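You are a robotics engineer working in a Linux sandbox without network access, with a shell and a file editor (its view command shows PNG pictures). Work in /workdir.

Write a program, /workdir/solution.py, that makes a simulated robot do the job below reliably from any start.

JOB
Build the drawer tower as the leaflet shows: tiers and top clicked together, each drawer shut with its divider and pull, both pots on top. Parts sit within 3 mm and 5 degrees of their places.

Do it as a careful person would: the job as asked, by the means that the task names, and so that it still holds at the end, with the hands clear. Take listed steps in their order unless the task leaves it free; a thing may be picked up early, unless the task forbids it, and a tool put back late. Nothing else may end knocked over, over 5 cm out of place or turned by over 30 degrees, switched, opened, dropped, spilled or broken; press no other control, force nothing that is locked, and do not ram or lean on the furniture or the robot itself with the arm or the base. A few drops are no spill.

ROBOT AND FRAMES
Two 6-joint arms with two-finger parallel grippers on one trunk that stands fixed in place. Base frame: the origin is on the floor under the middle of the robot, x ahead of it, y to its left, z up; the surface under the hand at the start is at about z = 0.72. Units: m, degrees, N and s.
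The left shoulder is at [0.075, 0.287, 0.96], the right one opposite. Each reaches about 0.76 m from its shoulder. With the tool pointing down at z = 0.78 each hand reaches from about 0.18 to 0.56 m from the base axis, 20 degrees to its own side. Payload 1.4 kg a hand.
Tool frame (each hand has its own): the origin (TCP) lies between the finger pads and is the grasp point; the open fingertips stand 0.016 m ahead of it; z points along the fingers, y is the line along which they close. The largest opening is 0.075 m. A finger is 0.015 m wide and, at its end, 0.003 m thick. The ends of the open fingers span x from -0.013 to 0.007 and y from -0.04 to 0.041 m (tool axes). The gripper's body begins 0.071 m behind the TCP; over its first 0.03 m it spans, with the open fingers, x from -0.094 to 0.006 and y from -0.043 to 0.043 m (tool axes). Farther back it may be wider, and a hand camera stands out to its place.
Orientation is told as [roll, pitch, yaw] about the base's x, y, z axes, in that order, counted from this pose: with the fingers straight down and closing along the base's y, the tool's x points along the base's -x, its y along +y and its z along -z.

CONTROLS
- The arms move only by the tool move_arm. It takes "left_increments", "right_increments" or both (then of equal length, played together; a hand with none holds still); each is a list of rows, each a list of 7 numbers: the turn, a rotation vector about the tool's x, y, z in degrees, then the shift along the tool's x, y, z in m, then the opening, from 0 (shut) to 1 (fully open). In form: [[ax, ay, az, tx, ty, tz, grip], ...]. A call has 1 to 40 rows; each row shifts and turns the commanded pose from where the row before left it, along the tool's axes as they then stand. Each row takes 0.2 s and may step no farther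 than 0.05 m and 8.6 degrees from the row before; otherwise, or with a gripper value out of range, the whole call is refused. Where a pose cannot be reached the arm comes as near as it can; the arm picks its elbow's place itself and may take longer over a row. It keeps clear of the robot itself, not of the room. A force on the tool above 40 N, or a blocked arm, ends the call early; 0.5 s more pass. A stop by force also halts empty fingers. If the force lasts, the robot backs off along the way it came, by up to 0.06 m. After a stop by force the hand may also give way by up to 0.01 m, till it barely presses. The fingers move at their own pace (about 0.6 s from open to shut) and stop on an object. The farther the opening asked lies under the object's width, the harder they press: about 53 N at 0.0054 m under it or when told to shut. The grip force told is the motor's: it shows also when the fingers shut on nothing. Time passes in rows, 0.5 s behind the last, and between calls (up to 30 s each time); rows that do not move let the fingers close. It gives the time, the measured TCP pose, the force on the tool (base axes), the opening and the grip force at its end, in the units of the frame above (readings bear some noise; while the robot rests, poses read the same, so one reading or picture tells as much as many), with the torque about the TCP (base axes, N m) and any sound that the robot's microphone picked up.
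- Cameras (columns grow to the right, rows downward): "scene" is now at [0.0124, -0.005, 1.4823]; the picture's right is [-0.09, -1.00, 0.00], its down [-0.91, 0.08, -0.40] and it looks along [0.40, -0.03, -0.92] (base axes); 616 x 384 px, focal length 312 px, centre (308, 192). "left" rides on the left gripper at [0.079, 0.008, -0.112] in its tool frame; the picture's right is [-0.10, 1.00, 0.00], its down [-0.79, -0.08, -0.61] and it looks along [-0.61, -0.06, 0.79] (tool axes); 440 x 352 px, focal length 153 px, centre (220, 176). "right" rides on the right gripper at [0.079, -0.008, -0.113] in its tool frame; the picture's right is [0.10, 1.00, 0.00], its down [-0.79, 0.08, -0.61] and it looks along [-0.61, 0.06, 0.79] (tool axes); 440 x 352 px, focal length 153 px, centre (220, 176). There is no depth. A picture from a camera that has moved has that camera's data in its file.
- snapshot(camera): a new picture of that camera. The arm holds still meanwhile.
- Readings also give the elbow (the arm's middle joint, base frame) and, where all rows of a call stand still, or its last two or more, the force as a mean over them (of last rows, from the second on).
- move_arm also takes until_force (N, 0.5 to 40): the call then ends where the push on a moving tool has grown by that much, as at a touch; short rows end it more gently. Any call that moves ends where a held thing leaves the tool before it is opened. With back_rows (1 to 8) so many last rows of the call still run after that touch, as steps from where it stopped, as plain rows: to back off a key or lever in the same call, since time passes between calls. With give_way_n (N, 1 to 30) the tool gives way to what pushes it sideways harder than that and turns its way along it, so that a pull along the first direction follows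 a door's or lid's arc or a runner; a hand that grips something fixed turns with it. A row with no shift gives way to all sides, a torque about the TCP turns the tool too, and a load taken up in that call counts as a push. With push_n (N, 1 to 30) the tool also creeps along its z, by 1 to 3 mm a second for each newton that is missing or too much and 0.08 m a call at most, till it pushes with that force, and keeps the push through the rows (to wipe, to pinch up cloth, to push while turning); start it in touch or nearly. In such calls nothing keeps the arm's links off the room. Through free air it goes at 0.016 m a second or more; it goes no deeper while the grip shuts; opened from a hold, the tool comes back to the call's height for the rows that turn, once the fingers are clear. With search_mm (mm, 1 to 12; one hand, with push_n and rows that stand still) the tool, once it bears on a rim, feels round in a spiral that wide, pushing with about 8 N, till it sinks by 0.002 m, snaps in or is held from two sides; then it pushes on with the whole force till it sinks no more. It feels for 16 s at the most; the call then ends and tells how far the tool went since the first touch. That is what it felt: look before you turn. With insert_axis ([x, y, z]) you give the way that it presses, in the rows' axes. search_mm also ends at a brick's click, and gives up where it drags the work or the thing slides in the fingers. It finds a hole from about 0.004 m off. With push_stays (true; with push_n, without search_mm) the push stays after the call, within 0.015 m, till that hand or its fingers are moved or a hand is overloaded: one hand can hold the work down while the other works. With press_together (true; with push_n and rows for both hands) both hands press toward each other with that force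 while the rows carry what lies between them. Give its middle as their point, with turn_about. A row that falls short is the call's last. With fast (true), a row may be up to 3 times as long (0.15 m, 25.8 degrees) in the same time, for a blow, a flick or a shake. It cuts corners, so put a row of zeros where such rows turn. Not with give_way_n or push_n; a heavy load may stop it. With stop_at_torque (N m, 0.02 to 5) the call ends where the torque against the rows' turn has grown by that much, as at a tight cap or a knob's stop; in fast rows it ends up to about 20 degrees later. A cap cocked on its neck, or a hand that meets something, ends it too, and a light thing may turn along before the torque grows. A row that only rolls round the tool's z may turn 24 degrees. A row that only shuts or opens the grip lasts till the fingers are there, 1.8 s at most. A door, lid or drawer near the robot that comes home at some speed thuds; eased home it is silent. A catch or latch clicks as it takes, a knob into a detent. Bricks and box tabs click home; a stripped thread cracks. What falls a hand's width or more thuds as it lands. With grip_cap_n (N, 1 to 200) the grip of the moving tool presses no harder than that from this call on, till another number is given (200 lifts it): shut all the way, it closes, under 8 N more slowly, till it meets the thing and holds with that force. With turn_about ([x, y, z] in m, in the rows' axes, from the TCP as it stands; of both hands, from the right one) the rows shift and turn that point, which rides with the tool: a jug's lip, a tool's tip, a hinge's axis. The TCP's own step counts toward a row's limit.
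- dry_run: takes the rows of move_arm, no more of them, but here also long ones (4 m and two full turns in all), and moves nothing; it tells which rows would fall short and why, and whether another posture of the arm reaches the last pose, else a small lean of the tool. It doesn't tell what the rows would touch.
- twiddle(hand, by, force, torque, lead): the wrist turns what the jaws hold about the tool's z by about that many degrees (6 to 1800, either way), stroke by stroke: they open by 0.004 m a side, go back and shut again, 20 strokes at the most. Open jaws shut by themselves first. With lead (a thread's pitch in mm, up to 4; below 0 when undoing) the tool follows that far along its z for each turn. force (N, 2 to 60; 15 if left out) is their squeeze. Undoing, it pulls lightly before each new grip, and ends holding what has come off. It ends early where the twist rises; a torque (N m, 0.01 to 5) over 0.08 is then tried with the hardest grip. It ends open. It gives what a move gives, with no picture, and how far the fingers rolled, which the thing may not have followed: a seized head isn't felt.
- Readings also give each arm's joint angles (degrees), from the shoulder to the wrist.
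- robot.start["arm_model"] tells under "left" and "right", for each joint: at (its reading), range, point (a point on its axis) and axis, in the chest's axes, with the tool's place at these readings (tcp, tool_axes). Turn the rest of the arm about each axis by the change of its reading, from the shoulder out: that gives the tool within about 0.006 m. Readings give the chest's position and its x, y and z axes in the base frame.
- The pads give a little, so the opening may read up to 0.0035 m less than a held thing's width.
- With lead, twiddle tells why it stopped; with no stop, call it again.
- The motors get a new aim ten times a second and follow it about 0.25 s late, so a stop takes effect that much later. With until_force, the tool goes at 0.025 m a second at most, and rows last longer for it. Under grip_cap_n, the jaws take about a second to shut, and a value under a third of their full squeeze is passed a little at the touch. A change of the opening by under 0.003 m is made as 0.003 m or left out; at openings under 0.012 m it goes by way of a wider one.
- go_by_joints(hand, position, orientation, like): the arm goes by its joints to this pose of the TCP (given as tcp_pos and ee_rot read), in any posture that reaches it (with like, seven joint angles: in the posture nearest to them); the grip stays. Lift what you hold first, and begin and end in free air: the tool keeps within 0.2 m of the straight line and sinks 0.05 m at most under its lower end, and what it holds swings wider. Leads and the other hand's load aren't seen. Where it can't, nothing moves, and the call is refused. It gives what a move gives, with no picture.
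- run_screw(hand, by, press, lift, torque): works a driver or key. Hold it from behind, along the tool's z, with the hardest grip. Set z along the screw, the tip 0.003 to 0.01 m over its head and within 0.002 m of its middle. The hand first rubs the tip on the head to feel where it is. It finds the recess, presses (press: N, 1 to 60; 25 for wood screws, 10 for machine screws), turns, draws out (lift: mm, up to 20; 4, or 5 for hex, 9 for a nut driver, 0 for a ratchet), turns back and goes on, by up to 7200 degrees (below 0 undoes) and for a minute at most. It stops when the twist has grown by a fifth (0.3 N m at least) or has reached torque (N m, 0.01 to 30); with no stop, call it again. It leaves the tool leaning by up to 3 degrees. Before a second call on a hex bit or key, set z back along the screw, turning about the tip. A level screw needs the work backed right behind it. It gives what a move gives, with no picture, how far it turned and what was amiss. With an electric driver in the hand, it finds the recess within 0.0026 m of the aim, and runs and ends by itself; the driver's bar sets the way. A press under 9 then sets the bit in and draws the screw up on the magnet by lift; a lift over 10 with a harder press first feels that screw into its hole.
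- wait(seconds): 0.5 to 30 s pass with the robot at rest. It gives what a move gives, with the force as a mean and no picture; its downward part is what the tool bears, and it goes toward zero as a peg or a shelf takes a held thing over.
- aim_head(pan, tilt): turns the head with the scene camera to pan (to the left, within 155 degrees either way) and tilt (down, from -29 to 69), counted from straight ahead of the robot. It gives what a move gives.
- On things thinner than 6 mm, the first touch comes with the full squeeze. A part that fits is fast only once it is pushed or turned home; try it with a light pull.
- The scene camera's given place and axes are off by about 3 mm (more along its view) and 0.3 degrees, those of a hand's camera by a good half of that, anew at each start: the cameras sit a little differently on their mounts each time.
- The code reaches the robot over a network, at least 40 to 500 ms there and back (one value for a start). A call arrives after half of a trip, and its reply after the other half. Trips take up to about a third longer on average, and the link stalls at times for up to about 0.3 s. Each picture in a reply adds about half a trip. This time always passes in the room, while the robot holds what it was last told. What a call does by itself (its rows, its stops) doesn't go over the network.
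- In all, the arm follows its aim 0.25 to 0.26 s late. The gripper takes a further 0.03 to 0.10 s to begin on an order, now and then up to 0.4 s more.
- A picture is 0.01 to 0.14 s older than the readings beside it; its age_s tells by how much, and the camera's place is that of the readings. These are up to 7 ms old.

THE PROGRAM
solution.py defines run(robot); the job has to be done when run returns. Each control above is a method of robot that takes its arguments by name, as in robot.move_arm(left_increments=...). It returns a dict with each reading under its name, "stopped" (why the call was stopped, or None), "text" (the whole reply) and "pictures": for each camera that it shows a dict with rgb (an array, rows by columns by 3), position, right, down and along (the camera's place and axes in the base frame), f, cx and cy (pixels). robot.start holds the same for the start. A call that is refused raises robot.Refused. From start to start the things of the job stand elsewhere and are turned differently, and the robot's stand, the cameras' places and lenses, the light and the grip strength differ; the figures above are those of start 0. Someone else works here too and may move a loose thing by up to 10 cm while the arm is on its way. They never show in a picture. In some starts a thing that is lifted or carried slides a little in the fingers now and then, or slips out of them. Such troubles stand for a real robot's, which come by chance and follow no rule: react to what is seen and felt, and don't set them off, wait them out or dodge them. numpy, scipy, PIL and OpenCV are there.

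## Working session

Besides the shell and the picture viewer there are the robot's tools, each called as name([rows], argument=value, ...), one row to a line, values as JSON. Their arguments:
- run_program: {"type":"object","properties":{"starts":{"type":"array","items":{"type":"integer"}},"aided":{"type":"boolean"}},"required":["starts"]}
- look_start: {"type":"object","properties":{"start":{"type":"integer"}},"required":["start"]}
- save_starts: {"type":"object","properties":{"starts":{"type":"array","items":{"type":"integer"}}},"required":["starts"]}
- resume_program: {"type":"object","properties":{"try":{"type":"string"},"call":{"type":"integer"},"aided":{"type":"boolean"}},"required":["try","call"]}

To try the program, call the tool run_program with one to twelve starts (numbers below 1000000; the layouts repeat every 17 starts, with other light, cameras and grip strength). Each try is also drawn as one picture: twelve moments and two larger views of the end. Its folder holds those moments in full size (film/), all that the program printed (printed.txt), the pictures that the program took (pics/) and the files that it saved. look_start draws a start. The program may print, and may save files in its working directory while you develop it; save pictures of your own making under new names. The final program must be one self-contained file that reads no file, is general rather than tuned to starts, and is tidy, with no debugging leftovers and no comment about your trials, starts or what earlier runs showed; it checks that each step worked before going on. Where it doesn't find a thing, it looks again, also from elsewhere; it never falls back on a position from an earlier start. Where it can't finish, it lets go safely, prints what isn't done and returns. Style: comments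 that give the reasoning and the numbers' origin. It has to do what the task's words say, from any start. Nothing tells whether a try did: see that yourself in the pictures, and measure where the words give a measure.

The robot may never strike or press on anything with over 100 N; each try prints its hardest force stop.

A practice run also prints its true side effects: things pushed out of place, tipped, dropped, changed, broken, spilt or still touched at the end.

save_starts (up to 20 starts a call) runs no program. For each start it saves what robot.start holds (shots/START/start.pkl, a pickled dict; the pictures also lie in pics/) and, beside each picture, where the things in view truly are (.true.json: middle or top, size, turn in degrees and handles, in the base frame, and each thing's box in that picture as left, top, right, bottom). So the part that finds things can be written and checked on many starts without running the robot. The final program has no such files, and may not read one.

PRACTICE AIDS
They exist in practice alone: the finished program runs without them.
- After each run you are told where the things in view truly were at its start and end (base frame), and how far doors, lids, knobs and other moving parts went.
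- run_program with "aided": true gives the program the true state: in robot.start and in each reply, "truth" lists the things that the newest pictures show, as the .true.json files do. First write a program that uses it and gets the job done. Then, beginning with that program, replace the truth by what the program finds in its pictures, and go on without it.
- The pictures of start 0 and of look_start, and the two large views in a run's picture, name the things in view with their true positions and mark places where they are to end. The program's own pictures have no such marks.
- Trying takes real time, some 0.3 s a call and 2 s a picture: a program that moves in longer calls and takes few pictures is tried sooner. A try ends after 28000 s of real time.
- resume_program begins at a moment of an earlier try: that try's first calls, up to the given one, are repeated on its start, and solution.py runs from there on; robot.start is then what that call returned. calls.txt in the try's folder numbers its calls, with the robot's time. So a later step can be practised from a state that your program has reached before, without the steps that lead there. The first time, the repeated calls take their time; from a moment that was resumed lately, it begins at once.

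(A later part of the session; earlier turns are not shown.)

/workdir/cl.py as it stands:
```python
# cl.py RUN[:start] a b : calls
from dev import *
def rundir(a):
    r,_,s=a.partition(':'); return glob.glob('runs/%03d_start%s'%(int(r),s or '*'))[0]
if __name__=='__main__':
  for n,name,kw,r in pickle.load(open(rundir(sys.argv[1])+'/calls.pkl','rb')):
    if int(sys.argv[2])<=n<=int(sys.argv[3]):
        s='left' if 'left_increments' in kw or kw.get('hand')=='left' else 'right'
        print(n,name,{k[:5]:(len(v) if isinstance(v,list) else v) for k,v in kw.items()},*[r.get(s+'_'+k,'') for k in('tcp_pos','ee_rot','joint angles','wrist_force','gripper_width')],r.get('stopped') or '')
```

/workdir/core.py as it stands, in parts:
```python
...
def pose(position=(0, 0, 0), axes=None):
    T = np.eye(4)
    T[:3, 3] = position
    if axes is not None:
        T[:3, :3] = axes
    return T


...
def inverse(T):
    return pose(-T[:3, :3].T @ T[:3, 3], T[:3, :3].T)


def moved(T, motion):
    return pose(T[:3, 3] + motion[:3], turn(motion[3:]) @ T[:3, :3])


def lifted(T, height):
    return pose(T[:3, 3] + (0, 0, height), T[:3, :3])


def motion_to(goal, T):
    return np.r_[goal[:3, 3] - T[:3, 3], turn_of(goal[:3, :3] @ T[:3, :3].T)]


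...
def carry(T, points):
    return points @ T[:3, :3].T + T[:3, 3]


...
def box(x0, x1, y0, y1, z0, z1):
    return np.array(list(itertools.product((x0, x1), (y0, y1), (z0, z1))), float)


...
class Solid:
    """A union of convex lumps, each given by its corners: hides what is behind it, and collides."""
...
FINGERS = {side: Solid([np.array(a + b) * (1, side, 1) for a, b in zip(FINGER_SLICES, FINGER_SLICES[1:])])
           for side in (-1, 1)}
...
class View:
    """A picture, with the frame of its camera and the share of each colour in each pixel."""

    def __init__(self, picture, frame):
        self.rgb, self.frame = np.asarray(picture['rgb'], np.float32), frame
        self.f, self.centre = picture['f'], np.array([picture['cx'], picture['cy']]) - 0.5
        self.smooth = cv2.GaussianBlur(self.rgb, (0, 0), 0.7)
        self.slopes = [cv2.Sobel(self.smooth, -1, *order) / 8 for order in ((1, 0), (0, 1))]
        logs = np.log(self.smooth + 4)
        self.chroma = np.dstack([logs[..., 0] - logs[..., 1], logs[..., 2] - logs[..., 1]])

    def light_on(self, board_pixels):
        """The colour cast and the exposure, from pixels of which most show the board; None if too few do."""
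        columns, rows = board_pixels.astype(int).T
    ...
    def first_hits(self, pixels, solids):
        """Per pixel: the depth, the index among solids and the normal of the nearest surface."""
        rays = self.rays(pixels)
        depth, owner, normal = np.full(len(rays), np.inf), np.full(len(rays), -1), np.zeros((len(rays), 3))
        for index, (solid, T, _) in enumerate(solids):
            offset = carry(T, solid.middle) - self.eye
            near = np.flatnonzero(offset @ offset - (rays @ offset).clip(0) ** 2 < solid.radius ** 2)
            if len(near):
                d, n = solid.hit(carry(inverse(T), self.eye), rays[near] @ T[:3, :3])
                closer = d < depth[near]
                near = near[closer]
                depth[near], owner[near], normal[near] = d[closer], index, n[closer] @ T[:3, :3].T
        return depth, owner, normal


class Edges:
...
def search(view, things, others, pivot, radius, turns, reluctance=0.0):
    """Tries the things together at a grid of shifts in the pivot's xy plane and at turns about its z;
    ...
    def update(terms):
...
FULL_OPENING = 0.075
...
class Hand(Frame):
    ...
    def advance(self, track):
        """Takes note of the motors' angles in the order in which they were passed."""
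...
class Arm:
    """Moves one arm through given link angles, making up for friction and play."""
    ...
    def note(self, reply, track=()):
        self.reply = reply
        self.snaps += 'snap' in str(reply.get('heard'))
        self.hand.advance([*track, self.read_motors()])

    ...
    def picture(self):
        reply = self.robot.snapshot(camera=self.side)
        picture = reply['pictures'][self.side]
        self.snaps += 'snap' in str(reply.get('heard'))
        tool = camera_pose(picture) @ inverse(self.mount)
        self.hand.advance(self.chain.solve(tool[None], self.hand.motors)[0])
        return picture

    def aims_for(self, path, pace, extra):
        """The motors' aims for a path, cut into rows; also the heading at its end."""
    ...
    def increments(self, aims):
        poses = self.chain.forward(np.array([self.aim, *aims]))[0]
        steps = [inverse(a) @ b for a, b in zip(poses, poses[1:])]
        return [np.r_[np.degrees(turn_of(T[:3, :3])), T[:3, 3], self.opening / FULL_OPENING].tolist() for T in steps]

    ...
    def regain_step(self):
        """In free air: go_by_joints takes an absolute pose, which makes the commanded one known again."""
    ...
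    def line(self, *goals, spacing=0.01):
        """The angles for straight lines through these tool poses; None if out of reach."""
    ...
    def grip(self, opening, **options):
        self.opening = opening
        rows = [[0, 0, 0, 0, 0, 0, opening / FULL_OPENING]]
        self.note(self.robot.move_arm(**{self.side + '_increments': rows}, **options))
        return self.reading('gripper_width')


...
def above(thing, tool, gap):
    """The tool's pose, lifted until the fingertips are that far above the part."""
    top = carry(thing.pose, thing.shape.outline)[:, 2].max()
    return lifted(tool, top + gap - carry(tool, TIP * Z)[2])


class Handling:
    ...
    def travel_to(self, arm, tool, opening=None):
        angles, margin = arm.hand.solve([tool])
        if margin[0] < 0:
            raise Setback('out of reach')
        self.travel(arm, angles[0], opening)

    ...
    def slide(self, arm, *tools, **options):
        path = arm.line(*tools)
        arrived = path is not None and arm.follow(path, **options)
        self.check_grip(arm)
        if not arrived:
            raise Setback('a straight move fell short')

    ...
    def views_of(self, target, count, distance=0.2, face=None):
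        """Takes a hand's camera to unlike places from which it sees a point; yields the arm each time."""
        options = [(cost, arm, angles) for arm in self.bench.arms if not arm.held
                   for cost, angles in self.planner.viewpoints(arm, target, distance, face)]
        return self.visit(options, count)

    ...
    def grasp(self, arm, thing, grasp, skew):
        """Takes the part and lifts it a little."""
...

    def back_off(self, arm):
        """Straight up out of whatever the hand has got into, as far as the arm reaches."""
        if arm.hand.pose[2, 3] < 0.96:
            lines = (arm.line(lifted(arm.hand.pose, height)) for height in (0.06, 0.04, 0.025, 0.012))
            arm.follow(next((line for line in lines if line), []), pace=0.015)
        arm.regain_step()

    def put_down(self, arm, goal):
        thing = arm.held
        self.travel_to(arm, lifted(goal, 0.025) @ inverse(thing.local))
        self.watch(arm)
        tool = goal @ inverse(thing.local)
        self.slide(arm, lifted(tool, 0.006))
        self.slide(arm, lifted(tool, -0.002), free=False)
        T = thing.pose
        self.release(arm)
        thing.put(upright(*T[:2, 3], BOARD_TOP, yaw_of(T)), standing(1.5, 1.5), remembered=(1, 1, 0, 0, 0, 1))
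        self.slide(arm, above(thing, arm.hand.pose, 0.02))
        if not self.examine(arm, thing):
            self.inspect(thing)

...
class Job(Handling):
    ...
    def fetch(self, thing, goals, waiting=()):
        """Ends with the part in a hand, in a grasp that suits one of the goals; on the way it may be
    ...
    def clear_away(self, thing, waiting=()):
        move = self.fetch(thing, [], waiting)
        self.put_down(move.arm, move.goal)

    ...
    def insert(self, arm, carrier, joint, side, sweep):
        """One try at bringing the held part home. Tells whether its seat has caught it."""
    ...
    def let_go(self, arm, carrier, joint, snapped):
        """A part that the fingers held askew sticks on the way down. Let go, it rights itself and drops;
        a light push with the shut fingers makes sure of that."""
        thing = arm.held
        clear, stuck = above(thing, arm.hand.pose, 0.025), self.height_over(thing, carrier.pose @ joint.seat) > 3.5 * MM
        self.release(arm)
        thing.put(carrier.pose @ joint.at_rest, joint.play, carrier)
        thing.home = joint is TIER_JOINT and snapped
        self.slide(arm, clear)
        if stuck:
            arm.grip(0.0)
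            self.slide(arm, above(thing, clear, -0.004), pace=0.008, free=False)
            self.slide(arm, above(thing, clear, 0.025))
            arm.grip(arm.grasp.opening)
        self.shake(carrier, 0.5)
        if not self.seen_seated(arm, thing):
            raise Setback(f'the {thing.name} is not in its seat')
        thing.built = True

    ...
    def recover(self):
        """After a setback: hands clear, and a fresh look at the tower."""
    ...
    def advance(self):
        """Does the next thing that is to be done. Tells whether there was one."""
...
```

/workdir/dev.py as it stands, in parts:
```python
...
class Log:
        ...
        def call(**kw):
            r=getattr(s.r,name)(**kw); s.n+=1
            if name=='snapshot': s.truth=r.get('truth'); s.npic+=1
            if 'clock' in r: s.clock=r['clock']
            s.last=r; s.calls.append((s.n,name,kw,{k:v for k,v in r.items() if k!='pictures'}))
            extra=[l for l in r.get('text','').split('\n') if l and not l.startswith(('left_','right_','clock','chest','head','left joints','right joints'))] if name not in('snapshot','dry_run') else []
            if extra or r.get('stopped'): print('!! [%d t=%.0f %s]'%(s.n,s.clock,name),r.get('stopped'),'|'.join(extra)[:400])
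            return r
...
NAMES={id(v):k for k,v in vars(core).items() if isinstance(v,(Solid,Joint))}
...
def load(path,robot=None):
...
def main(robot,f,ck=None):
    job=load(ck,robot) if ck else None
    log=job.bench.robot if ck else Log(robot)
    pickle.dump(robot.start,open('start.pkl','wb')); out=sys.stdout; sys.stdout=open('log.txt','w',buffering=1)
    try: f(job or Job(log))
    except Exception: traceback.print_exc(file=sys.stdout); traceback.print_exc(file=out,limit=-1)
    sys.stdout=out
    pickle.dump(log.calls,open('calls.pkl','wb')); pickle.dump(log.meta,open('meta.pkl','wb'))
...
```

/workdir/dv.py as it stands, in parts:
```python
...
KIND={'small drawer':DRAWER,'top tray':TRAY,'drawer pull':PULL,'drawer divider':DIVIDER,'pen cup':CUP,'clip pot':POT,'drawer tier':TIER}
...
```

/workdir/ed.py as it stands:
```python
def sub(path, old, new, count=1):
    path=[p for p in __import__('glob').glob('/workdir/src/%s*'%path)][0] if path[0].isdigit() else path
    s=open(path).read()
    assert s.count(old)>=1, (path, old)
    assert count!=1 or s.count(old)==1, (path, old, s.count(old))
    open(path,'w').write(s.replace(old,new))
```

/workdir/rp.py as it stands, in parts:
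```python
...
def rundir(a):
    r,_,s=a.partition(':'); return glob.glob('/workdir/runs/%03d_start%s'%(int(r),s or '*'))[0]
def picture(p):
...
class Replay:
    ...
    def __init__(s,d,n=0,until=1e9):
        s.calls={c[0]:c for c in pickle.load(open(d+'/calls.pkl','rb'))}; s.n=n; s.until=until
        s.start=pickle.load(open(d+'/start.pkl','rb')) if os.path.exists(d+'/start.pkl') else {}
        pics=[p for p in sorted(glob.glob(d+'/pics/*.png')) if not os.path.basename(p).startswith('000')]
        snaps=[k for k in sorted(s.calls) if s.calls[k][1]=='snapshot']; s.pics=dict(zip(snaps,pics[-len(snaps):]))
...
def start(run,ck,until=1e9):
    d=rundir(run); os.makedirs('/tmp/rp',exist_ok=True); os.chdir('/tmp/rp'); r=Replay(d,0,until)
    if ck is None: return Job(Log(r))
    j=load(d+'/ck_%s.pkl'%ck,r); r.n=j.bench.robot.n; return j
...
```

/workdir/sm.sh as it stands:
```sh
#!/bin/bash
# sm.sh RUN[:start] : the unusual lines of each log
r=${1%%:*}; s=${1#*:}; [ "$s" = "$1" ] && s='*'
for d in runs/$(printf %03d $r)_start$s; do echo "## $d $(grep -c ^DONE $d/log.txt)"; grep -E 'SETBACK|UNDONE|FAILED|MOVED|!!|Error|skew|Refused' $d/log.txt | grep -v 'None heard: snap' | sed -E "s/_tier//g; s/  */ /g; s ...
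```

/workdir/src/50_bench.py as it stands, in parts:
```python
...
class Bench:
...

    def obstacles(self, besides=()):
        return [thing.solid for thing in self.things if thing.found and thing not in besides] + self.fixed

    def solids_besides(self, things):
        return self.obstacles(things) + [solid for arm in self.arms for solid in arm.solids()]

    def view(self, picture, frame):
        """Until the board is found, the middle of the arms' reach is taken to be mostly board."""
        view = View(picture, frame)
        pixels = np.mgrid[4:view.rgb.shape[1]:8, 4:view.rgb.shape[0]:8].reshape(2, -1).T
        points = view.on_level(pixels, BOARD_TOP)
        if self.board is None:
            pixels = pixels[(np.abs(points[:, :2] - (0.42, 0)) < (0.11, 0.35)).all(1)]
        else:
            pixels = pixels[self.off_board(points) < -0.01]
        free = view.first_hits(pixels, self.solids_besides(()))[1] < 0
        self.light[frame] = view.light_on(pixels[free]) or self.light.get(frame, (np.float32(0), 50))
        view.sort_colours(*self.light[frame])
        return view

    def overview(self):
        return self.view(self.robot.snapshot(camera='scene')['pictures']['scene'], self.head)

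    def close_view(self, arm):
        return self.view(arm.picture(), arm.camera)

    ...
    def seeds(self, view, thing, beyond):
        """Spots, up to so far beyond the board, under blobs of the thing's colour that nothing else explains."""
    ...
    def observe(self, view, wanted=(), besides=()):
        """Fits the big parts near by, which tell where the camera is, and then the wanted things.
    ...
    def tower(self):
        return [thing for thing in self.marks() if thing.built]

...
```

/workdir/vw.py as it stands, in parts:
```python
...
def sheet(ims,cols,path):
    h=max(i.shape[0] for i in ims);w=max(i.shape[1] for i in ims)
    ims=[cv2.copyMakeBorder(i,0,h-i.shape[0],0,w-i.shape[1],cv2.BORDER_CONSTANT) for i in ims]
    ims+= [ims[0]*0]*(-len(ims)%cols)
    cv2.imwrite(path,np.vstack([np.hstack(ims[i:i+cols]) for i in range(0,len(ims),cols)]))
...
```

run_program(starts=[303,304,305], aided=true)

```text
start 303: the program ran to its end; ended at 721 s after 365 calls; force stops 0; side effects: none; picture: runs/043_start303/film.png
truly, at the start (base frame, m): drawer tier middle [0.486, 0.076, 0.751], turned -91.0 degrees; drawer pull middle [0.299, -0.144, 0.736], turned 5.0 degrees; small drawer middle [0.335, 0.26, 0.743], turned -95.0 degrees; drawer divider middle [0.534, -0.225, 0.741], turned -91.0 degrees; drawer pull middle [0.358, -0.213, 0.736], turned -6.0 degrees; small drawer middle [0.338, -0.033, 0.743], turned 23.0 degrees; drawer divider middle [0.482, -0.224, 0.741], turned -91.0 degrees; drawer divider middle [0.43, -0.223, 0.741], turned -91.0 degrees; drawer pull middle [0.241, -0.025, 0.736], turned 124.0 degrees; small drawer middle [0.322, 0.468, 0.743], turned -38.0 degrees; pen cup middle [0.269, -0.257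, 0.756], turned 100.0 degrees; clip pot middle [0.334, 0.16, 0.743], turned -37.0 degrees; drawer tier middle [0.529, 0.4, 0.751], turned -62.0 degrees; drawer tier middle [0.53, 0.218, 0.751], turned 96.0 degrees; top tray middle [0.505, -0.072, 0.736], turned 95.0 degrees; work board middle [0.416, 0.078, 0.727], turned -91.0 degrees
truly, at the end (base frame, m): drawer tier middle [0.364, -0.013, 0.751], turned -45.0 degrees; drawer pull middle [0.316, -0.06, 0.802], turned -45.0 degrees; small drawer middle [0.363, -0.014, 0.75], turned -45.0 degrees; drawer pull middle [0.316, -0.059, 0.846], turned -46.0 degrees; small drawer middle [0.363, -0.014, 0.795], turned -45.0 degrees; drawer pull middle [0.316, -0.06, 0.757], turned -45.0 degrees; small drawer middle [0.363, -0.014, 0.839], turned -46.0 degrees; pen cup middle [0.37, 0.021, 0.898], turned 55.0 degrees; clip pot middle [0.358, -0.047, 0.885], turned -135.0 degrees; drawer tier middle [0.364, -0.013, 0.795], turned -45.0 degrees; drawer tier middle [0.364, -0.013, 0.839], turned -45.0 degrees; top tray middle [0.364, -0.013, 0.869], turned -45.0 degrees

start 304: the program ran to its end; ended at 776 s after 384 calls; force stops 0; side effects: none; picture: runs/043_start304/film.png
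truly, at the start (base frame, m): drawer tier middle [0.582, -0.079, 0.751], turned -90.0 degrees; drawer pull middle [0.462, -0.305, 0.736], turned -103.0 degrees; small drawer middle [0.386, 0.065, 0.743], turned 98.0 degrees; drawer divider middle [0.637, -0.378, 0.741], turned -90.0 degrees; drawer pull middle [0.359, -0.337, 0.736], turned 10.0 degrees; small drawer middle [0.421, -0.133, 0.743], turned 83.0 degrees; drawer divider middle [0.585, -0.379, 0.741], turned -90.0 degrees; drawer divider middle [0.533, -0.379, 0.741], turned -90.0 degrees; drawer pull middle [0.355, -0.383, 0.736], turned -113.0 degrees; small drawer middle [0.395, 0.205, 0.743], turned 8.0 degrees; pen cup middle [0.449, -0.233, 0.756], turned -5.0 degrees; clip pot middle [0.417, -0.024, 0.743], turned -78.0 degrees; drawer tier middle [0.582, 0.297, 0.751], turned -66.0 degrees; drawer tier middle [0.573, 0.047, 0.751], turned -98.0 degrees; top tray middle [0.577, -0.254, 0.736], turned 173.0 degrees; work board middle [0.512, -0.079, 0.727], turned -90.0 degrees
truly, at the end (base frame, m): drawer tier middle [0.419, -0.075, 0.751], turned -45.0 degrees; drawer pull middle [0.372, -0.122, 0.757], turned -45.0 degrees; small drawer middle [0.418, -0.076, 0.75], turned -45.0 degrees; drawer pull middle [0.372, -0.122, 0.802], turned -45.0 degrees; small drawer middle [0.418, -0.076, 0.839], turned -45.0 degrees; drawer pull middle [0.372, -0.122, 0.846], turned -45.0 degrees; small drawer middle [0.418, -0.076, 0.795], turned -45.0 degrees; pen cup middle [0.425, -0.041, 0.898], turned -6.0 degrees; clip pot middle [0.414, -0.109, 0.885], turned -45.0 degrees; drawer tier middle [0.419, -0.075, 0.795], turned -45.0 degrees; drawer tier middle [0.419, -0.075, 0.839], turned -45.0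 degrees; top tray middle [0.419, -0.075, 0.869], turned -45.0 degrees

start 305: the program ran to its end; ended at 925 s after 448 calls; force stops 0; side effects: none; picture: runs/043_start305/film.png
truly, at the start (base frame, m): drawer tier middle [0.428, 0.101, 0.751], turned -89.0 degrees; drawer pull middle [0.189, -0.072, 0.736], turned 118.0 degrees; small drawer middle [0.271, 0.279, 0.743], turned -93.0 degrees; drawer divider middle [0.487, -0.199, 0.741], turned -89.0 degrees; drawer pull middle [0.295, -0.188, 0.736], turned 59.0 degrees; small drawer middle [0.293, 0.026, 0.743], turned -180.0 degrees; drawer divider middle [0.435, -0.199, 0.741], turned -89.0 degrees; drawer divider middle [0.383, -0.2, 0.741], turned -89.0 degrees; drawer pull middle [0.232, -0.193, 0.736], turned 163.0 degrees; small drawer middle [0.223, 0.395, 0.743], turned -97.0 degrees; pen cup middle [0.307, -0.112, 0.756], turned -103.0 degrees; clip pot middle [0.306, 0.141, 0.743], turned 140.0 degrees; drawer tier middle [0.465, 0.443, 0.751], turned -35.0 degrees; drawer tier middle [0.441, 0.256, 0.751], turned -85.0 degrees; top tray middle [0.493, -0.031, 0.736], turned -74.0 degrees; work board middle [0.358, 0.1, 0.727], turned -89.0 degrees
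truly, at the end (base frame, m): drawer tier middle [0.328, -0.027, 0.751], turned -47.0 degrees; drawer pull middle [0.279, -0.072, 0.846], turned -46.0 degrees; small drawer middle [0.327, -0.028, 0.795], turned -46.0 degrees; drawer pull middle [0.28, -0.073, 0.757], turned -47.0 degrees; small drawer middle [0.327, -0.028, 0.75], turned -47.0 degrees; drawer pull middle [0.28, -0.072, 0.802], turned -46.0 degrees; small drawer middle [0.327, -0.027, 0.839], turned -46.0 degrees; pen cup middle [0.335, 0.007, 0.898], turned -104.0 degrees; clip pot middle [0.322, -0.06, 0.885], turned 134.0 degrees; drawer tier middle [0.328, -0.027, 0.795], turned -46.0 degrees; drawer tier middle [0.328, -0.027, 0.839], turned -46.0 degrees; top tray middle [0.328, -0.027, 0.869], turned -46.0 degrees; work board middle [0.358, 0.1, 0.727], turned -89.0 degrees
```

```bash
cd /workdir; ./sm.sh 43 200; cat runs/042_start304/printed.txt; grep -n "left the tool" runs/043*/log.txt | cut -c1-80
```

```text
## runs/043_start303 1
 grasp top_tray right skew [14. 0.] [-24. -60. 27.] x [-1. 0. 0.] w 2.0 n=304
## runs/043_start304 1
 MOVED [teal]
SETBACK n=222 a straight move fell short [build_in, let_go, slide]
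 grasp divider right skew [14. 0.] [ 8. 0. 33.] x [-1. 0. 0.] w 2.3 n=289
## runs/043_start305 1
Setback: a straight move fell short
Setback: a straight move fell short
Setback: a straight move fell short
Setback: a straight move fell short
The drawer tower is built.
```

```bash
cd /workdir; grep -n go_by runs/042_start30[345]/calls.txt; ls runs/042_start305/pics | sed -n '1,6p;60,75p' | tr '\n' ' '; for s in 303 305; do echo; awk '$4=="snapshot"{k++; printf "%s:%d ", $1,k}' runs/042_start$s/calls.txt; done; cat vw.py | head -20
```

```text
runs/042_start303/calls.txt:302:302 594.8 s go_by_joints
runs/042_start303/calls.txt:349:349 681.5 s go_by_joints
runs/042_start304/calls.txt:388:388 738.4 s go_by_joints
runs/042_start305/calls.txt:108:108 233.1 s go_by_joints
runs/042_start305/calls.txt:472:472 1048.4 s go_by_joints
000_left.json 000_left.png 000_right.json 000_right.png 000_scene.json 000_scene.png 099_right.png 105_right.json 105_right.png 108_left.json 108_left.png 115_left.json 115_left.png 121_left.json 121_left.png 122_scene.json 122_scene.png 125_right.json 125_right.png 134_scene.json 134_scene.png 135_scene.json 
3:1 5:2 7:3 9:4 12:5 14:6 16:7 17:8 19:9 21:10 23:11 25:12 31:13 36:14 39:15 44:16 49:17 51:18 59:19 64:20 65:21 67:22 72:23 75:24 81:25 84:26 85:27 88:28 93:29 96:30 100:31 103:32 104:33 106:34 108:35 113:36 116:37 120:38 123:39 124:40 127:41 132:42 135:43 139:44 142:45 144:46 150:47 153:48 160:49 163:50 166:51 169:52 170:53 172:54 177:55 180:56 183:57 186:58 187:59 189:60 191:61 196:62 199:63 204:64 207:65 208:66 211:67 217:68 220:69 223:70 226:71 228:72 233:73 235:74 241:75 244:76 247:77 250:78 251:79 254:80 259:81 262:82 265:83 268:84 269:85 271:86 273:87 278:88 281:89 285:90 288:91 289:92 291:93 304:94 305:95 306:96 308:97 318:98 323:99 325:100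 330:101 333:102 335:103 338:104 340:105 350:106 353:107 359:108 362:109 365:110 368:111 369:112 372:113 378:114 381:115 384:116 387:117 389:118 391:119 393:120 
3:1 5:2 7:3 9:4 12:5 14:6 16:7 18:8 20:9 21:10 23:11 25:12 27:13 29:14 34:15 39:16 41:17 43:18 45:19 47:20 52:21 57:22 60:23 65:24 70:25 73:26 79:27 84:28 87:29 93:30 98:31 99:32 102:33 110:34 111:35 112:36 114:37 116:38 118:39 121:40 122:41 123:42 125:43 127:44 129:45 131:46 133:47 135:48 137:49 139:50 142:51 143:52 145:53 147:54 149:55 155:56 158:57 161:58 164:59 165:60 167:61 169:62 174:63 177:64 179:65 182:66 186:67 189:68 190:69 192:70 194:71 201:72 204:73 209:74 212:75 213:76 216:77 222:78 225:79 230:80 233:81 238:82 241:83 243:84 249:85 251:86 257:87 262:88 264:89 270:90 273:91 276:92 279:93 280:94 283:95 288:96 293:97 295:98 300:99 303:100 307:101 310:102 311:103 313:104 315:105 322:106 325:107 329:108 332:109 333:110 336:111 344:112 347:113 349:114 352:115 354:116 361:117 363:118 365:119 371:120 376:121 378:122 385:123 388:124 394:125 397:126 398:127 401:128 409:129 412:130 415:131 418:132 419:133 421:134 423:135 429:136 432:137 436:138 439:139 440:140 443:141 450:142 453:143 457:144 460:145 462:146 473:147 475:148 480:149 483:150 486:151 489:152 490:153 493:154 500:155 503:156 507:157 510:158 512:159 514:160 516:161 import pickle,cv2,numpy as np,sys
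def pic(l): return l[2]['pictures'][l[1]]
def sheet(ims,cols,path):
    h=max(i.shape[0] for i in ims);w=max(i.shape[1] for i in ims)
    ims=[cv2.copyMakeBorder(i,0,h-i.shape[0],0,w-i.shape[1],cv2.BORDER_CONSTANT) for i in ims]
    ims+= [ims[0]*0]*(-len(ims)%cols)
    cv2.imwrite(path,np.vstack([np.hstack(ims[i:i+cols]) for i in range(0,len(ims),cols)]))
def proj(p,X):
    d=np.asarray(X)-p['position']; return np.array([d@p['right'],d@p['down']])/(d@p['along'])*p['f']+[p['cx'],p['cy']]
def crop(l,X,r,f,gain=1.5,lab=''):
    p=pic(l); u=proj(p,X); im=cv2.getRectSubPix(np.ascontiguousarray(p['rgb'][:,:,::-1]),(2*r,2*r),(round(u[0])-.5,round(u[1])-.5))
    im=cv2.resize(np.clip(np.rot90(im,2)*float(gain),0,255).astype(np.uint8),None,fx=f,fy=f,interpolation=cv2.INTER_CUBIC)
    cv2.putText(im,lab,(3,14),0,.5,(255,255,255)); return im
```

```bash
cd /workdir; cat runs/042_start305/pics/105_right.json | head -c 600; echo; cat > fp.py <<'E'
# fp.py RUN:start call,call.. [cols] [scale]: the pictures of a final run, by call number
import sys,glob,cv2,re
from vw import sheet
r,s=sys.argv[1].split(':'); d='runs/%03d_start%s'%(int(r),s)
calls=[int(l.split()[0]) for l in open(d+'/calls.txt') if 'snapshot' in l]
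pics=sorted((p for p in glob.glob(d+'/pics/*.png') if '/000_' not in p),key=lambda p:int(re.search(r'/(\d+)_[a-z]+.png',p)[1]))
assert len(pics)==len(calls),(len(pics),len(calls))
ims=[]; sc=float(sys.argv[4]) if len(sys.argv)>4 else 1
for n in map(int,sys.argv[2].split(',')):
    p=pics[calls.index(n)]; im=cv2.imread(p); im=im if 'scene' in p else im[::-1,::-1].copy()
    im=cv2.convertScaleAbs(cv2.resize(im,None,fx=sc,fy=sc,interpolation=cv2.INTER_CUBIC),alpha=1.5); cv2.putText(im,str(n),(3,14),0,.5,(0,255,255)); ims.append(im)
sheet(ims,int(sys.argv[3]) if len(sys.argv)>3 else 2,'v/a.png')
E
python3 fp.py 42:305 93,98,102,110,111,112 3 .8; sed -n 286,308p runs/042_start303/calls.txt | tr '\n' ';'
```

```text
{"position": [0.454, -0.3345, 0.9081], "right": [-0.9456, 0.3198, 0.0594], "down": [0.3181, 0.8713, 0.3738], "along": [0.0678, 0.3723, -0.9257], "f": 153.0, "cx": 220.0, "cy": 176.0, "age_s": 0.044}
286 570.9 s move_arm;287 572.4 s move_arm;288 572.7 s snapshot;289 573.3 s snapshot;290 576.9 s move_arm;291 577.2 s snapshot;292 579.5 s move_arm;293 580.4 s move_arm;294 581.4 s move_arm;295 582.5 s move_arm;296 585.0 s move_arm;297 586.9 s move_arm;298 588.4 s move_arm;299 589.5 s move_arm;300 592.1 s move_arm;301 593.9 s move_arm;302 594.8 s go_by_joints;303 598.7 s move_arm;304 599.1 s snapshot;305 599.6 s snapshot;306 600.1 s snapshot;307 606.5 s move_arm;308 606.8 s snapshot;
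```

View /workdir/v/a.png

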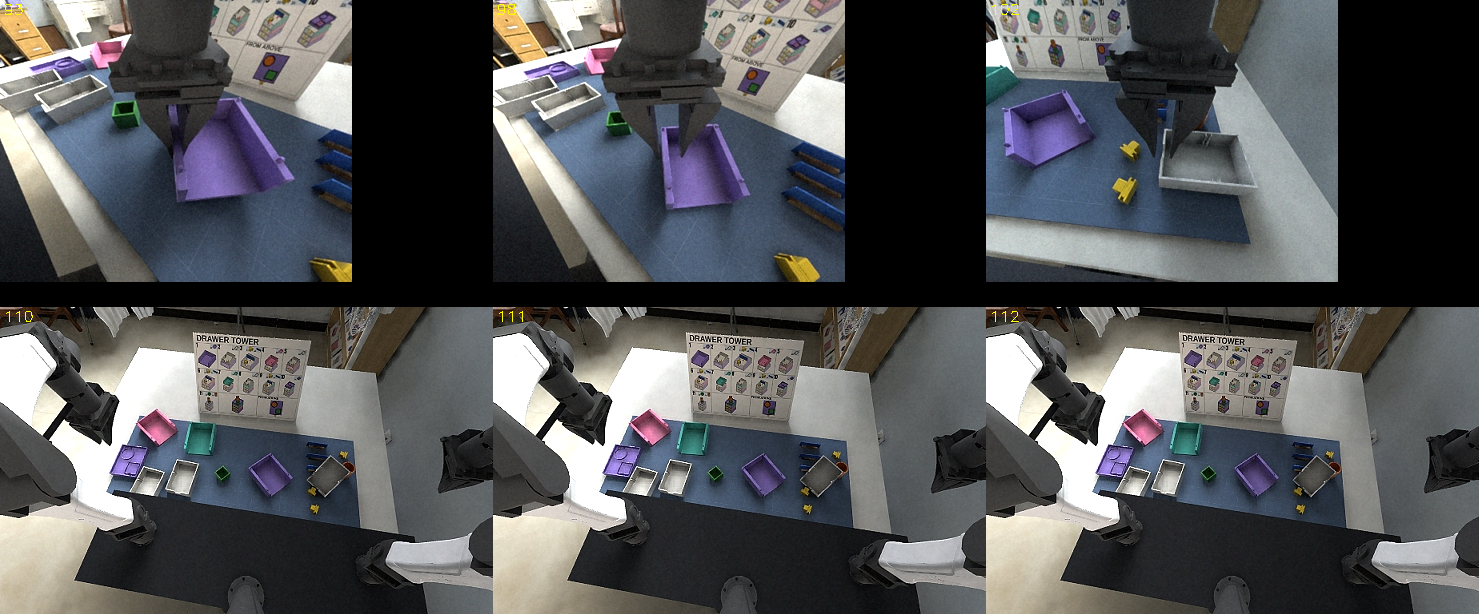

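```bash
cd /workdir; grep -n -B12 -A12 "SETBACK n=222" runs/043_start304/log.txt | cut -c1-170; python3 cl.py 43:304 216 224
```

```text
101- insert divider 1 OK [ 0.2 -0.2 -0.  -0.9  0.3 -0.3] true [-0.7  0.  -0.5  0. ] tilt 1
102-  look 205 0.2s teal_tier:100/0.99/0.95 drawer:166/0.95/0.94 pink_tier:125/0.99/0.99 drawer:63/1.00/0.94 divider:103/0.98/0.90 LOST:purple_tier
103- built divider [ 0.  -0.1  0.  -0.7  0.  -0.3] true [-0.7  0.  -0.5  0. ] tilt 0
104-== checkpoint s7 call 205 t=407 real 461
105-STEP teal_tier [ 0.598 -0.034] n=206
106-  look 209 0.0s 
107- survey n=209 1 wanted; not met: []
108- grasp teal_tier left  [-48. -20.  36.] x [ 0.  -0.9 -0.5] w 8.3 n=213
109-  look 215 0.2s top_tray:83/0.88/0.70 teal_tier:106/0.96/0.92 pink_tier:78/0.94/0.87 drawer:43/0.95/0.91 purple_tier:51/0.86/0.91
110-  look 218 0.1s teal_tier:106/0.96/0.93 pink_tier:55/0.91/0.94 drawer:38/0.92/0.94 purple_tier:50/0.92/0.94
111-  look 221 0.2s teal_tier:106/0.93/0.89 pink_tier:51/0.96/0.95 drawer:31/0.94/0.95 purple_tier:50/0.94/0.94
112- insert teal_tier 1 OK [ 0.4  0.   0.6 -0.1 -0.1 -0.2] true [0.7 0.7 2.  0. ] tilt 0
113:SETBACK n=222 a straight move fell short ['advance', 'build_in', 'let_go', 'slide']
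114-== checkpoint b222 call 222 t=472 real 558
115-Setback: a straight move fell short
116-  look 227 0.1s top_tray:14/1.00/0.97 drawer:65/0.92/0.96 teal_tier:152/1.00/1.00 LOST:pink_tier LOST:purple_tier
117-  look 229 0.1s drawer:64/0.94/0.96 teal_tier:152/0.99/1.00 LOST:pink_tier LOST:purple_tier
118-  look 231 0.1s top_tray:124/0.98/0.98 teal_tier:150/0.99/0.99 LOST:pink_tier LOST:purple_tier
119-== checkpoint s8 call 231 t=495 real 575
120-  look 233 0.0s teal_tier:169/1.00/0.99 pink_tier:54/1.00/1.00 purple_tier:48/1.00/1.00
121-!! [236 t=505 move_arm] None heard: snap
122- clicked teal_tier
123-STEP drawer [ 0.404 -0.452] n=238
124-  look 240 0.0s drawer:144/0.98/0.96
125- grasp drawer right  [-19. -58.  40.] x [-1.  0.  0.] w 2.0 n=245
216 move_arm {'left_': 2} [0.3708, -0.0612, 0.8749] [-3.2, -28.7, 50.8] [54.4, 52.8, 0.0, 52.0, 79.9, 118.6, 105.5] [-2.7, 5.1, -1.6] 0.0083 
217 move_arm {'left_': 1} [0.3704, -0.0607, 0.8641] [-3.0, -28.9, 50.7] [54.4, 52.9, 0.0, 54.1, 77.8, 118.7, 105.5] [-2.3, 3.9, 0.0] 0.0083 
218 snapshot {'camer': 'left'}      
219 move_arm {'left_': 1} [0.372, -0.0595, 0.8655] [-2.9, -28.7, 50.9] [54.1, 53.0, 0.0, 53.7, 78.2, 118.4, 105.5] [-4.9, 6.0, -2.2] 0.0083 
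220 move_arm {'left_': 27} [0.3712, -0.0599, 0.8559] [-3.0, -28.8, 50.7] [54.2, 53.1, 0.0, 55.6, 76.1, 118.5, 105.4] [-6.6, 10.3, -2.4] 0.0083 
221 snapshot {'camer': 'left'}      
222 move_arm {'left_': 1} [0.3718, -0.0626, 0.8573] [-3.6, -28.7, 51.0] [54.4, 53.2, 0.0, 55.2, 76.0, 118.6, 105.5] [0.2, -1.1, 0.2] 0.0254 
223 move_arm {'left_': 6} [0.3747, -0.0625, 0.9002] [-4.5, -28.5, 51.6] [54.1, 52.6, 0.0, 46.5, 84.3, 118.6, 105.4] [-2.1, 3.5, -1.5] 0.0254 
224 move_arm {'left_': 18} [0.2559, 0.4203, 1.0036] [0.5, -1.1, 4.4] [-27.3, -1.4, 0.0, 100.5, 79.7, 90.1, -22.9] [0.0, -1.1, -1.1] 0.0254 
```

```bash
cd /workdir; grep -n "solids_besides" src/*.py dv.py dev.py | cut -c1-140; cat dv.py | head -50; python3 - <<'E'
import pickle
m=pickle.load(open('runs/043_start305/meta.pkl','rb')); print(m[3]['truth'][:2])
E
```

```text
src/30_vision.py:242:def fit(view, things, solids_besides, reach, guesses=None):
src/30_vision.py:266:            sets = [Edges(view, thing, thing.pose, solids_besides([thing])) for thing in things]
src/50_bench.py:43:    def solids_besides(self, things):
src/50_bench.py:55:        free = view.first_hits(pixels, self.solids_besides(()))[1] < 0
src/50_bench.py:117:        score, guess = search(view, [stand_in], self.solids_besides([thing]), T, radius, turns)
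src/50_bench.py:126:            if edges := fit(view, [thing], self.solids_besides, reach).get(thing):
src/50_bench.py:169:            others = self.solids_besides(things[:3])
src/50_bench.py:173:            sets = fit(view, things, self.solids_besides, 4 if guesses else 3, guesses)
src/50_bench.py:235:            owner = view.first_hits(pixels, [thing.solid] + self.solids_besides([thing]))[1]
dv.py:27:        e=Edges(view,t,t.pose,b.solids_besides([t]))
"""dev helpers on top of core"""
from core import *
import pickle,time,json
from vw import sheet,pic
np.set_printoptions(precision=3,suppress=True,linewidth=170)
SC=spread(1,1)
KIND={'small drawer':DRAWER,'top tray':TRAY,'drawer pull':PULL,'drawer divider':DIVIDER,'pen cup':CUP,'clip pot':POT,'drawer tier':TIER}
def err(thing,truth):
    """(dx,dy,dz mm, dyaw deg) against the nearest true thing of that kind"""
    m=carry(thing.pose,thing.shape.middle)
    c=[t for t in truth if KIND.get(t['name']) is thing.shape]
    if not c: return np.full(4,np.nan)
    t=min(c,key=lambda t:np.linalg.norm(m-t['centre'])); p=thing.shape.period
    return np.r_[(m-t['centre'])/MM,((yaw_of(thing.pose)-t['yaw']*DEG+p/2)%p-p/2)/DEG]
def overlay(view,sets,f=3,gain=1.4,crop=True,flip=True):
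    im=cv2.resize(np.clip(view.rgb[:,:,::-1]*gain,0,255).astype(np.uint8),None,fx=f,fy=f,interpolation=cv2.INTER_CUBIC); U=[]
    for e in sets:
        u=e.drawn(e.thing.pose)[0]; U.append(u)
        for (x,y),b,h in zip(((u+.5)*f-.5).round().astype(int),e.border,e.hits()):
            if x>=0 and y>=0: im[y:y+1+(f>2)*b,x:x+1+(f>2)*b]=(0,0,255) if not h else (0,255,0) if b else (255,255,0)
    if crop and U:
        U=np.vstack(U); lo=np.maximum((U.min(0)-8)*f,0).astype(int); hi=((U.max(0)+8)*f).astype(int); im=im[lo[1]:hi[1],lo[0]:hi[0]]
    return np.ascontiguousarray(np.rot90(im,2)) if flip else im
def edges_of(b,view,things):
    out=[]
    for t in things:
        e=Edges(view,t,t.pose,b.solids_besides([t]))
        if len(e): e.measure(1); out.append(e)
    return out
class Fake:
    def __init__(s,start): s.start=start
[{'name': 'drawer tier', 'centre': [0.428, 0.101, 0.751], 'size': [0.104, 0.124, 0.05], 'yaw': -89.0, 'tilt': 0, 'foot_top_z': [0.726, 0.776]}, {'name': 'drawer pull', 'centre': [0.189, -0.072, 0.736], 'size': [0.03, 0.024, 0.02], 'yaw': 118.0, 'tilt': 0, 'foot_top_z': [0.726, 0.745]}]
```

```bash
cd /workdir; python3 - <<'E'
from ed import sub
import re
sub('30','''    """A picture, with the frame of its camera and the share of each colour in each pixel."""

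    def __init__(self, picture, frame):
        self.rgb, self.frame = np.asarray(picture['rgb'], np.float32), frame
''','''    """A picture, with the frame of its camera, the hands in it and the share of each colour in each pixel."""

    def __init__(self, picture, frame, hands):
        self.rgb, self.frame = np.asarray(picture['rgb'], np.float32), frame
        self.hands = [(solid, inverse(frame.pose) @ T) for solid, T, _ in hands]
''')
sub('30','''        """Per pixel: the depth, the index among solids and the normal of the nearest surface."""
        rays = self.rays(pixels)
''','''        """Per pixel: the depth, the index among solids (one past them for a hand) and the normal of the nearest surface."""
        rays, hands = self.rays(pixels), [(solid, self.frame.pose @ T, None) for solid, T in self.hands]
''')
sub('30','in enumerate(solids):\n            offset','in enumerate(solids + hands):\n            offset')
sub('30','d[closer], index, n[closer]','d[closer], min(index, len(solids)), n[closer]')
sub('50','''    def solids_besides(self, things):
        return self.obstacles(things) + [solid for arm in self.arms for solid in arm.solids()]

''','')
sub('50','view = View(picture, frame)','view = View(picture, frame, [solid for arm in self.arms for solid in arm.solids()])')
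s=open('src/50_bench.py').read().replace('self.solids_besides(())','self.obstacles()').replace('self.solids_besides','self.obstacles'); open('src/50_bench.py','w').write(s)
s=open('dv.py').read().replace('solids_besides','obstacles'); open('dv.py','w').write(s)
sub('70','''    def back_off(self, arm):
        """Straight up out of whatever the hand has got into, as far as the arm reaches."""
        if arm.hand.pose[2, 3] < 0.96:
            lines = (arm.line(lifted(arm.hand.pose, height)) for height in (0.06, 0.04, 0.025, 0.012))
            arm.follow(next((line for line in lines if line), []), pace=0.015)
        arm.regain_step()
''','''    def withdraw(self, arm, tool):
        """Straight toward a pose, as far as the arm reaches."""
        way = motion_to(tool, arm.hand.pose)
        lines = (arm.line(moved(arm.hand.pose, share * way)) for share in (1, 0.7, 0.45, 0.2))
        arm.follow(next((line for line in lines if line), []), pace=0.02)

    def back_off(self, arm):
        """Up out of whatever the hand has got into."""
        if arm.hand.pose[2, 3] < 0.96:
            self.withdraw(arm, lifted(arm.hand.pose, 0.06))
        arm.regain_step()
''')
sub('70','        self.slide(arm, above(thing, arm.hand.pose, 0.02))\n','        self.withdraw(arm, above(thing, arm.hand.pose, 0.02))\n')
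sub('80','''        self.slide(arm, clear)
        if stuck:''','''        self.withdraw(arm, clear)
        if stuck:''')
sub('80','            self.slide(arm, above(thing, clear, 0.025))\n','            self.withdraw(arm, above(thing, clear, 0.025))\n')
E
python3 build.py
cat > drop.py <<'E'
"""dev: let go of parts in mid-carry"""
from dev import *
DROP={}; RNG=np.random.default_rng(0)
_follow=Arm.follow
def follow(s,path,pace=.04,free=True,extra=None,**o):
    if s.held is not None and DROP.get('now') and pace==.04 and free:
        aims,_=s.aims_for(path,pace,np.zeros((len(path),6)))
        if len(aims)>7:
            k=int(RNG.integers(2,min(len(aims),38))); rows=s.increments(aims[:k+2]); DROP['now']=False
            for r in rows[k:]: r[6]=min(1,(s.grasp.width+.007)/FULL_OPENING)
            s.note(s.robot.move_arm(**{s.side+'_increments':rows})); s.aim=aims[:k+2][-1]
            print('DROP',s.held.name,'row',k,'of',len(aims),'at',s.held.pose[:3,3],'n=%d'%s.robot.n)
            s.grip(s.grasp.width+.007); s.grip(0.); return False
    return _follow(s,path,pace,free,extra,**o)
Arm.follow=follow
def keep(view):
    view.frame=SimpleNamespace(pose=view.frame.pose); return view
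def stats(j,seed):
    global RNG
    RNG=np.random.default_rng(seed); b=j.bench; core.PATIENCE=3
    n=int(RNG.integers(2,9))
    while sum(t.built for t in b.things)<n:
        try: j.advance()
        except j.mishaps: j.recover()
    todo=[t for t in b.things if not t.built]; todo=[todo[i] for i in RNG.permutation(len(todo))]; todo.sort(key=lambda t:t.shape.radius>.06); out=[]; gone=[]
    for t in todo:
        try:
            m=j.fetch(t,[]); DROP['now']=True
            top=max(x.pose[2,3] for x in b.tower())
            j.travel_to(m.arm,pose((*j.site[:2,3],top+.08),j.site[:3,:3])@inverse(t.local) if RNG.random()<.6 else lifted(m.goal,.03)@inverse(t.local))
        except j.mishaps as e: print(e)
        DROP['now']=False
        try:
            for a in b.arms:
                if a.held: j.clear_away(a.held)
            if t.found: j.recover(); continue
            j.recover(); v=b.overview(); tr=b.robot.truth
            c=[x for x in tr if KIND.get(x['name']) is t.shape and all(np.linalg.norm(carry(o.pose,o.shape.middle)-x['centre'])>.012 for o in b.things if o.found and o.shape is t.shape) and all(np.linalg.norm(np.array(g)-x['centre'])>.004 for g in gone)]
            print('LIES',t.name,[(x['centre'],x['tilt']) for x in c],'seeds',np.array(b.seeds(v,t,.12))[:3])
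            if not c: continue
            x=c[0]; gone.append(x['centre']); views=[keep(v)]
            for a in j.views_of(np.array(x['centre'])+RNG.normal(0,.008,3),3,.17+1.5*t.shape.radius):
                v=b.close_view(a); b.observe(v); views.append(keep(v))
            nmz={id(v):k for k,v in vars(core).items() if isinstance(v,Solid)}
            for v in views: v.hands=[(('F',1 if s is FINGERS[1] else -1) if s in FINGERS.values() else nmz[id(s)],T) for s,T in v.hands]
            out.append(dict(name=t.name,shape=nmz[id(t.shape)],colour=t.colour,truth=x,views=[dict(rgb=v.rgb.astype(np.uint8),f=v.f,centre=v.centre,pose=v.frame.pose,hands=v.hands,light=v.light) for v in views],
                 solids=[(nmz[id(s)],T,c) for s,T,c in b.obstacles([t])],board=b.board))
            pickle.dump(out,open('drops.pkl','wb'))
            b.fixed.append((HEAP[t.shape.radius>.06],pose(x['centre']),t.colour))
        except j.mishaps as e: print(e)
core.HEAP0,core.HEAP1=HEAP=[Solid([box(-22,22,-22,22,-12,12)]),Solid([box(-60,60,-60,60,-25,30)])]
NAMES.update({id(core.HEAP0):'HEAP0',id(core.HEAP1):'HEAP1'})
_sc=View.sort_colours
def sc(s,c,l): s.light=c,l; _sc(s,c,l)
View.sort_colours=sc
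E
cat > solution.py <<'E'
import sys; sys.path.insert(0,'/workdir')
from drop import *
def run(robot): main(robot,lambda j:stats(j,int(robot.start['left_tcp_pos'][0]*1e4+robot.start['right_tcp_pos'][0]*1e6)))
E
```

```text
(no output)
```

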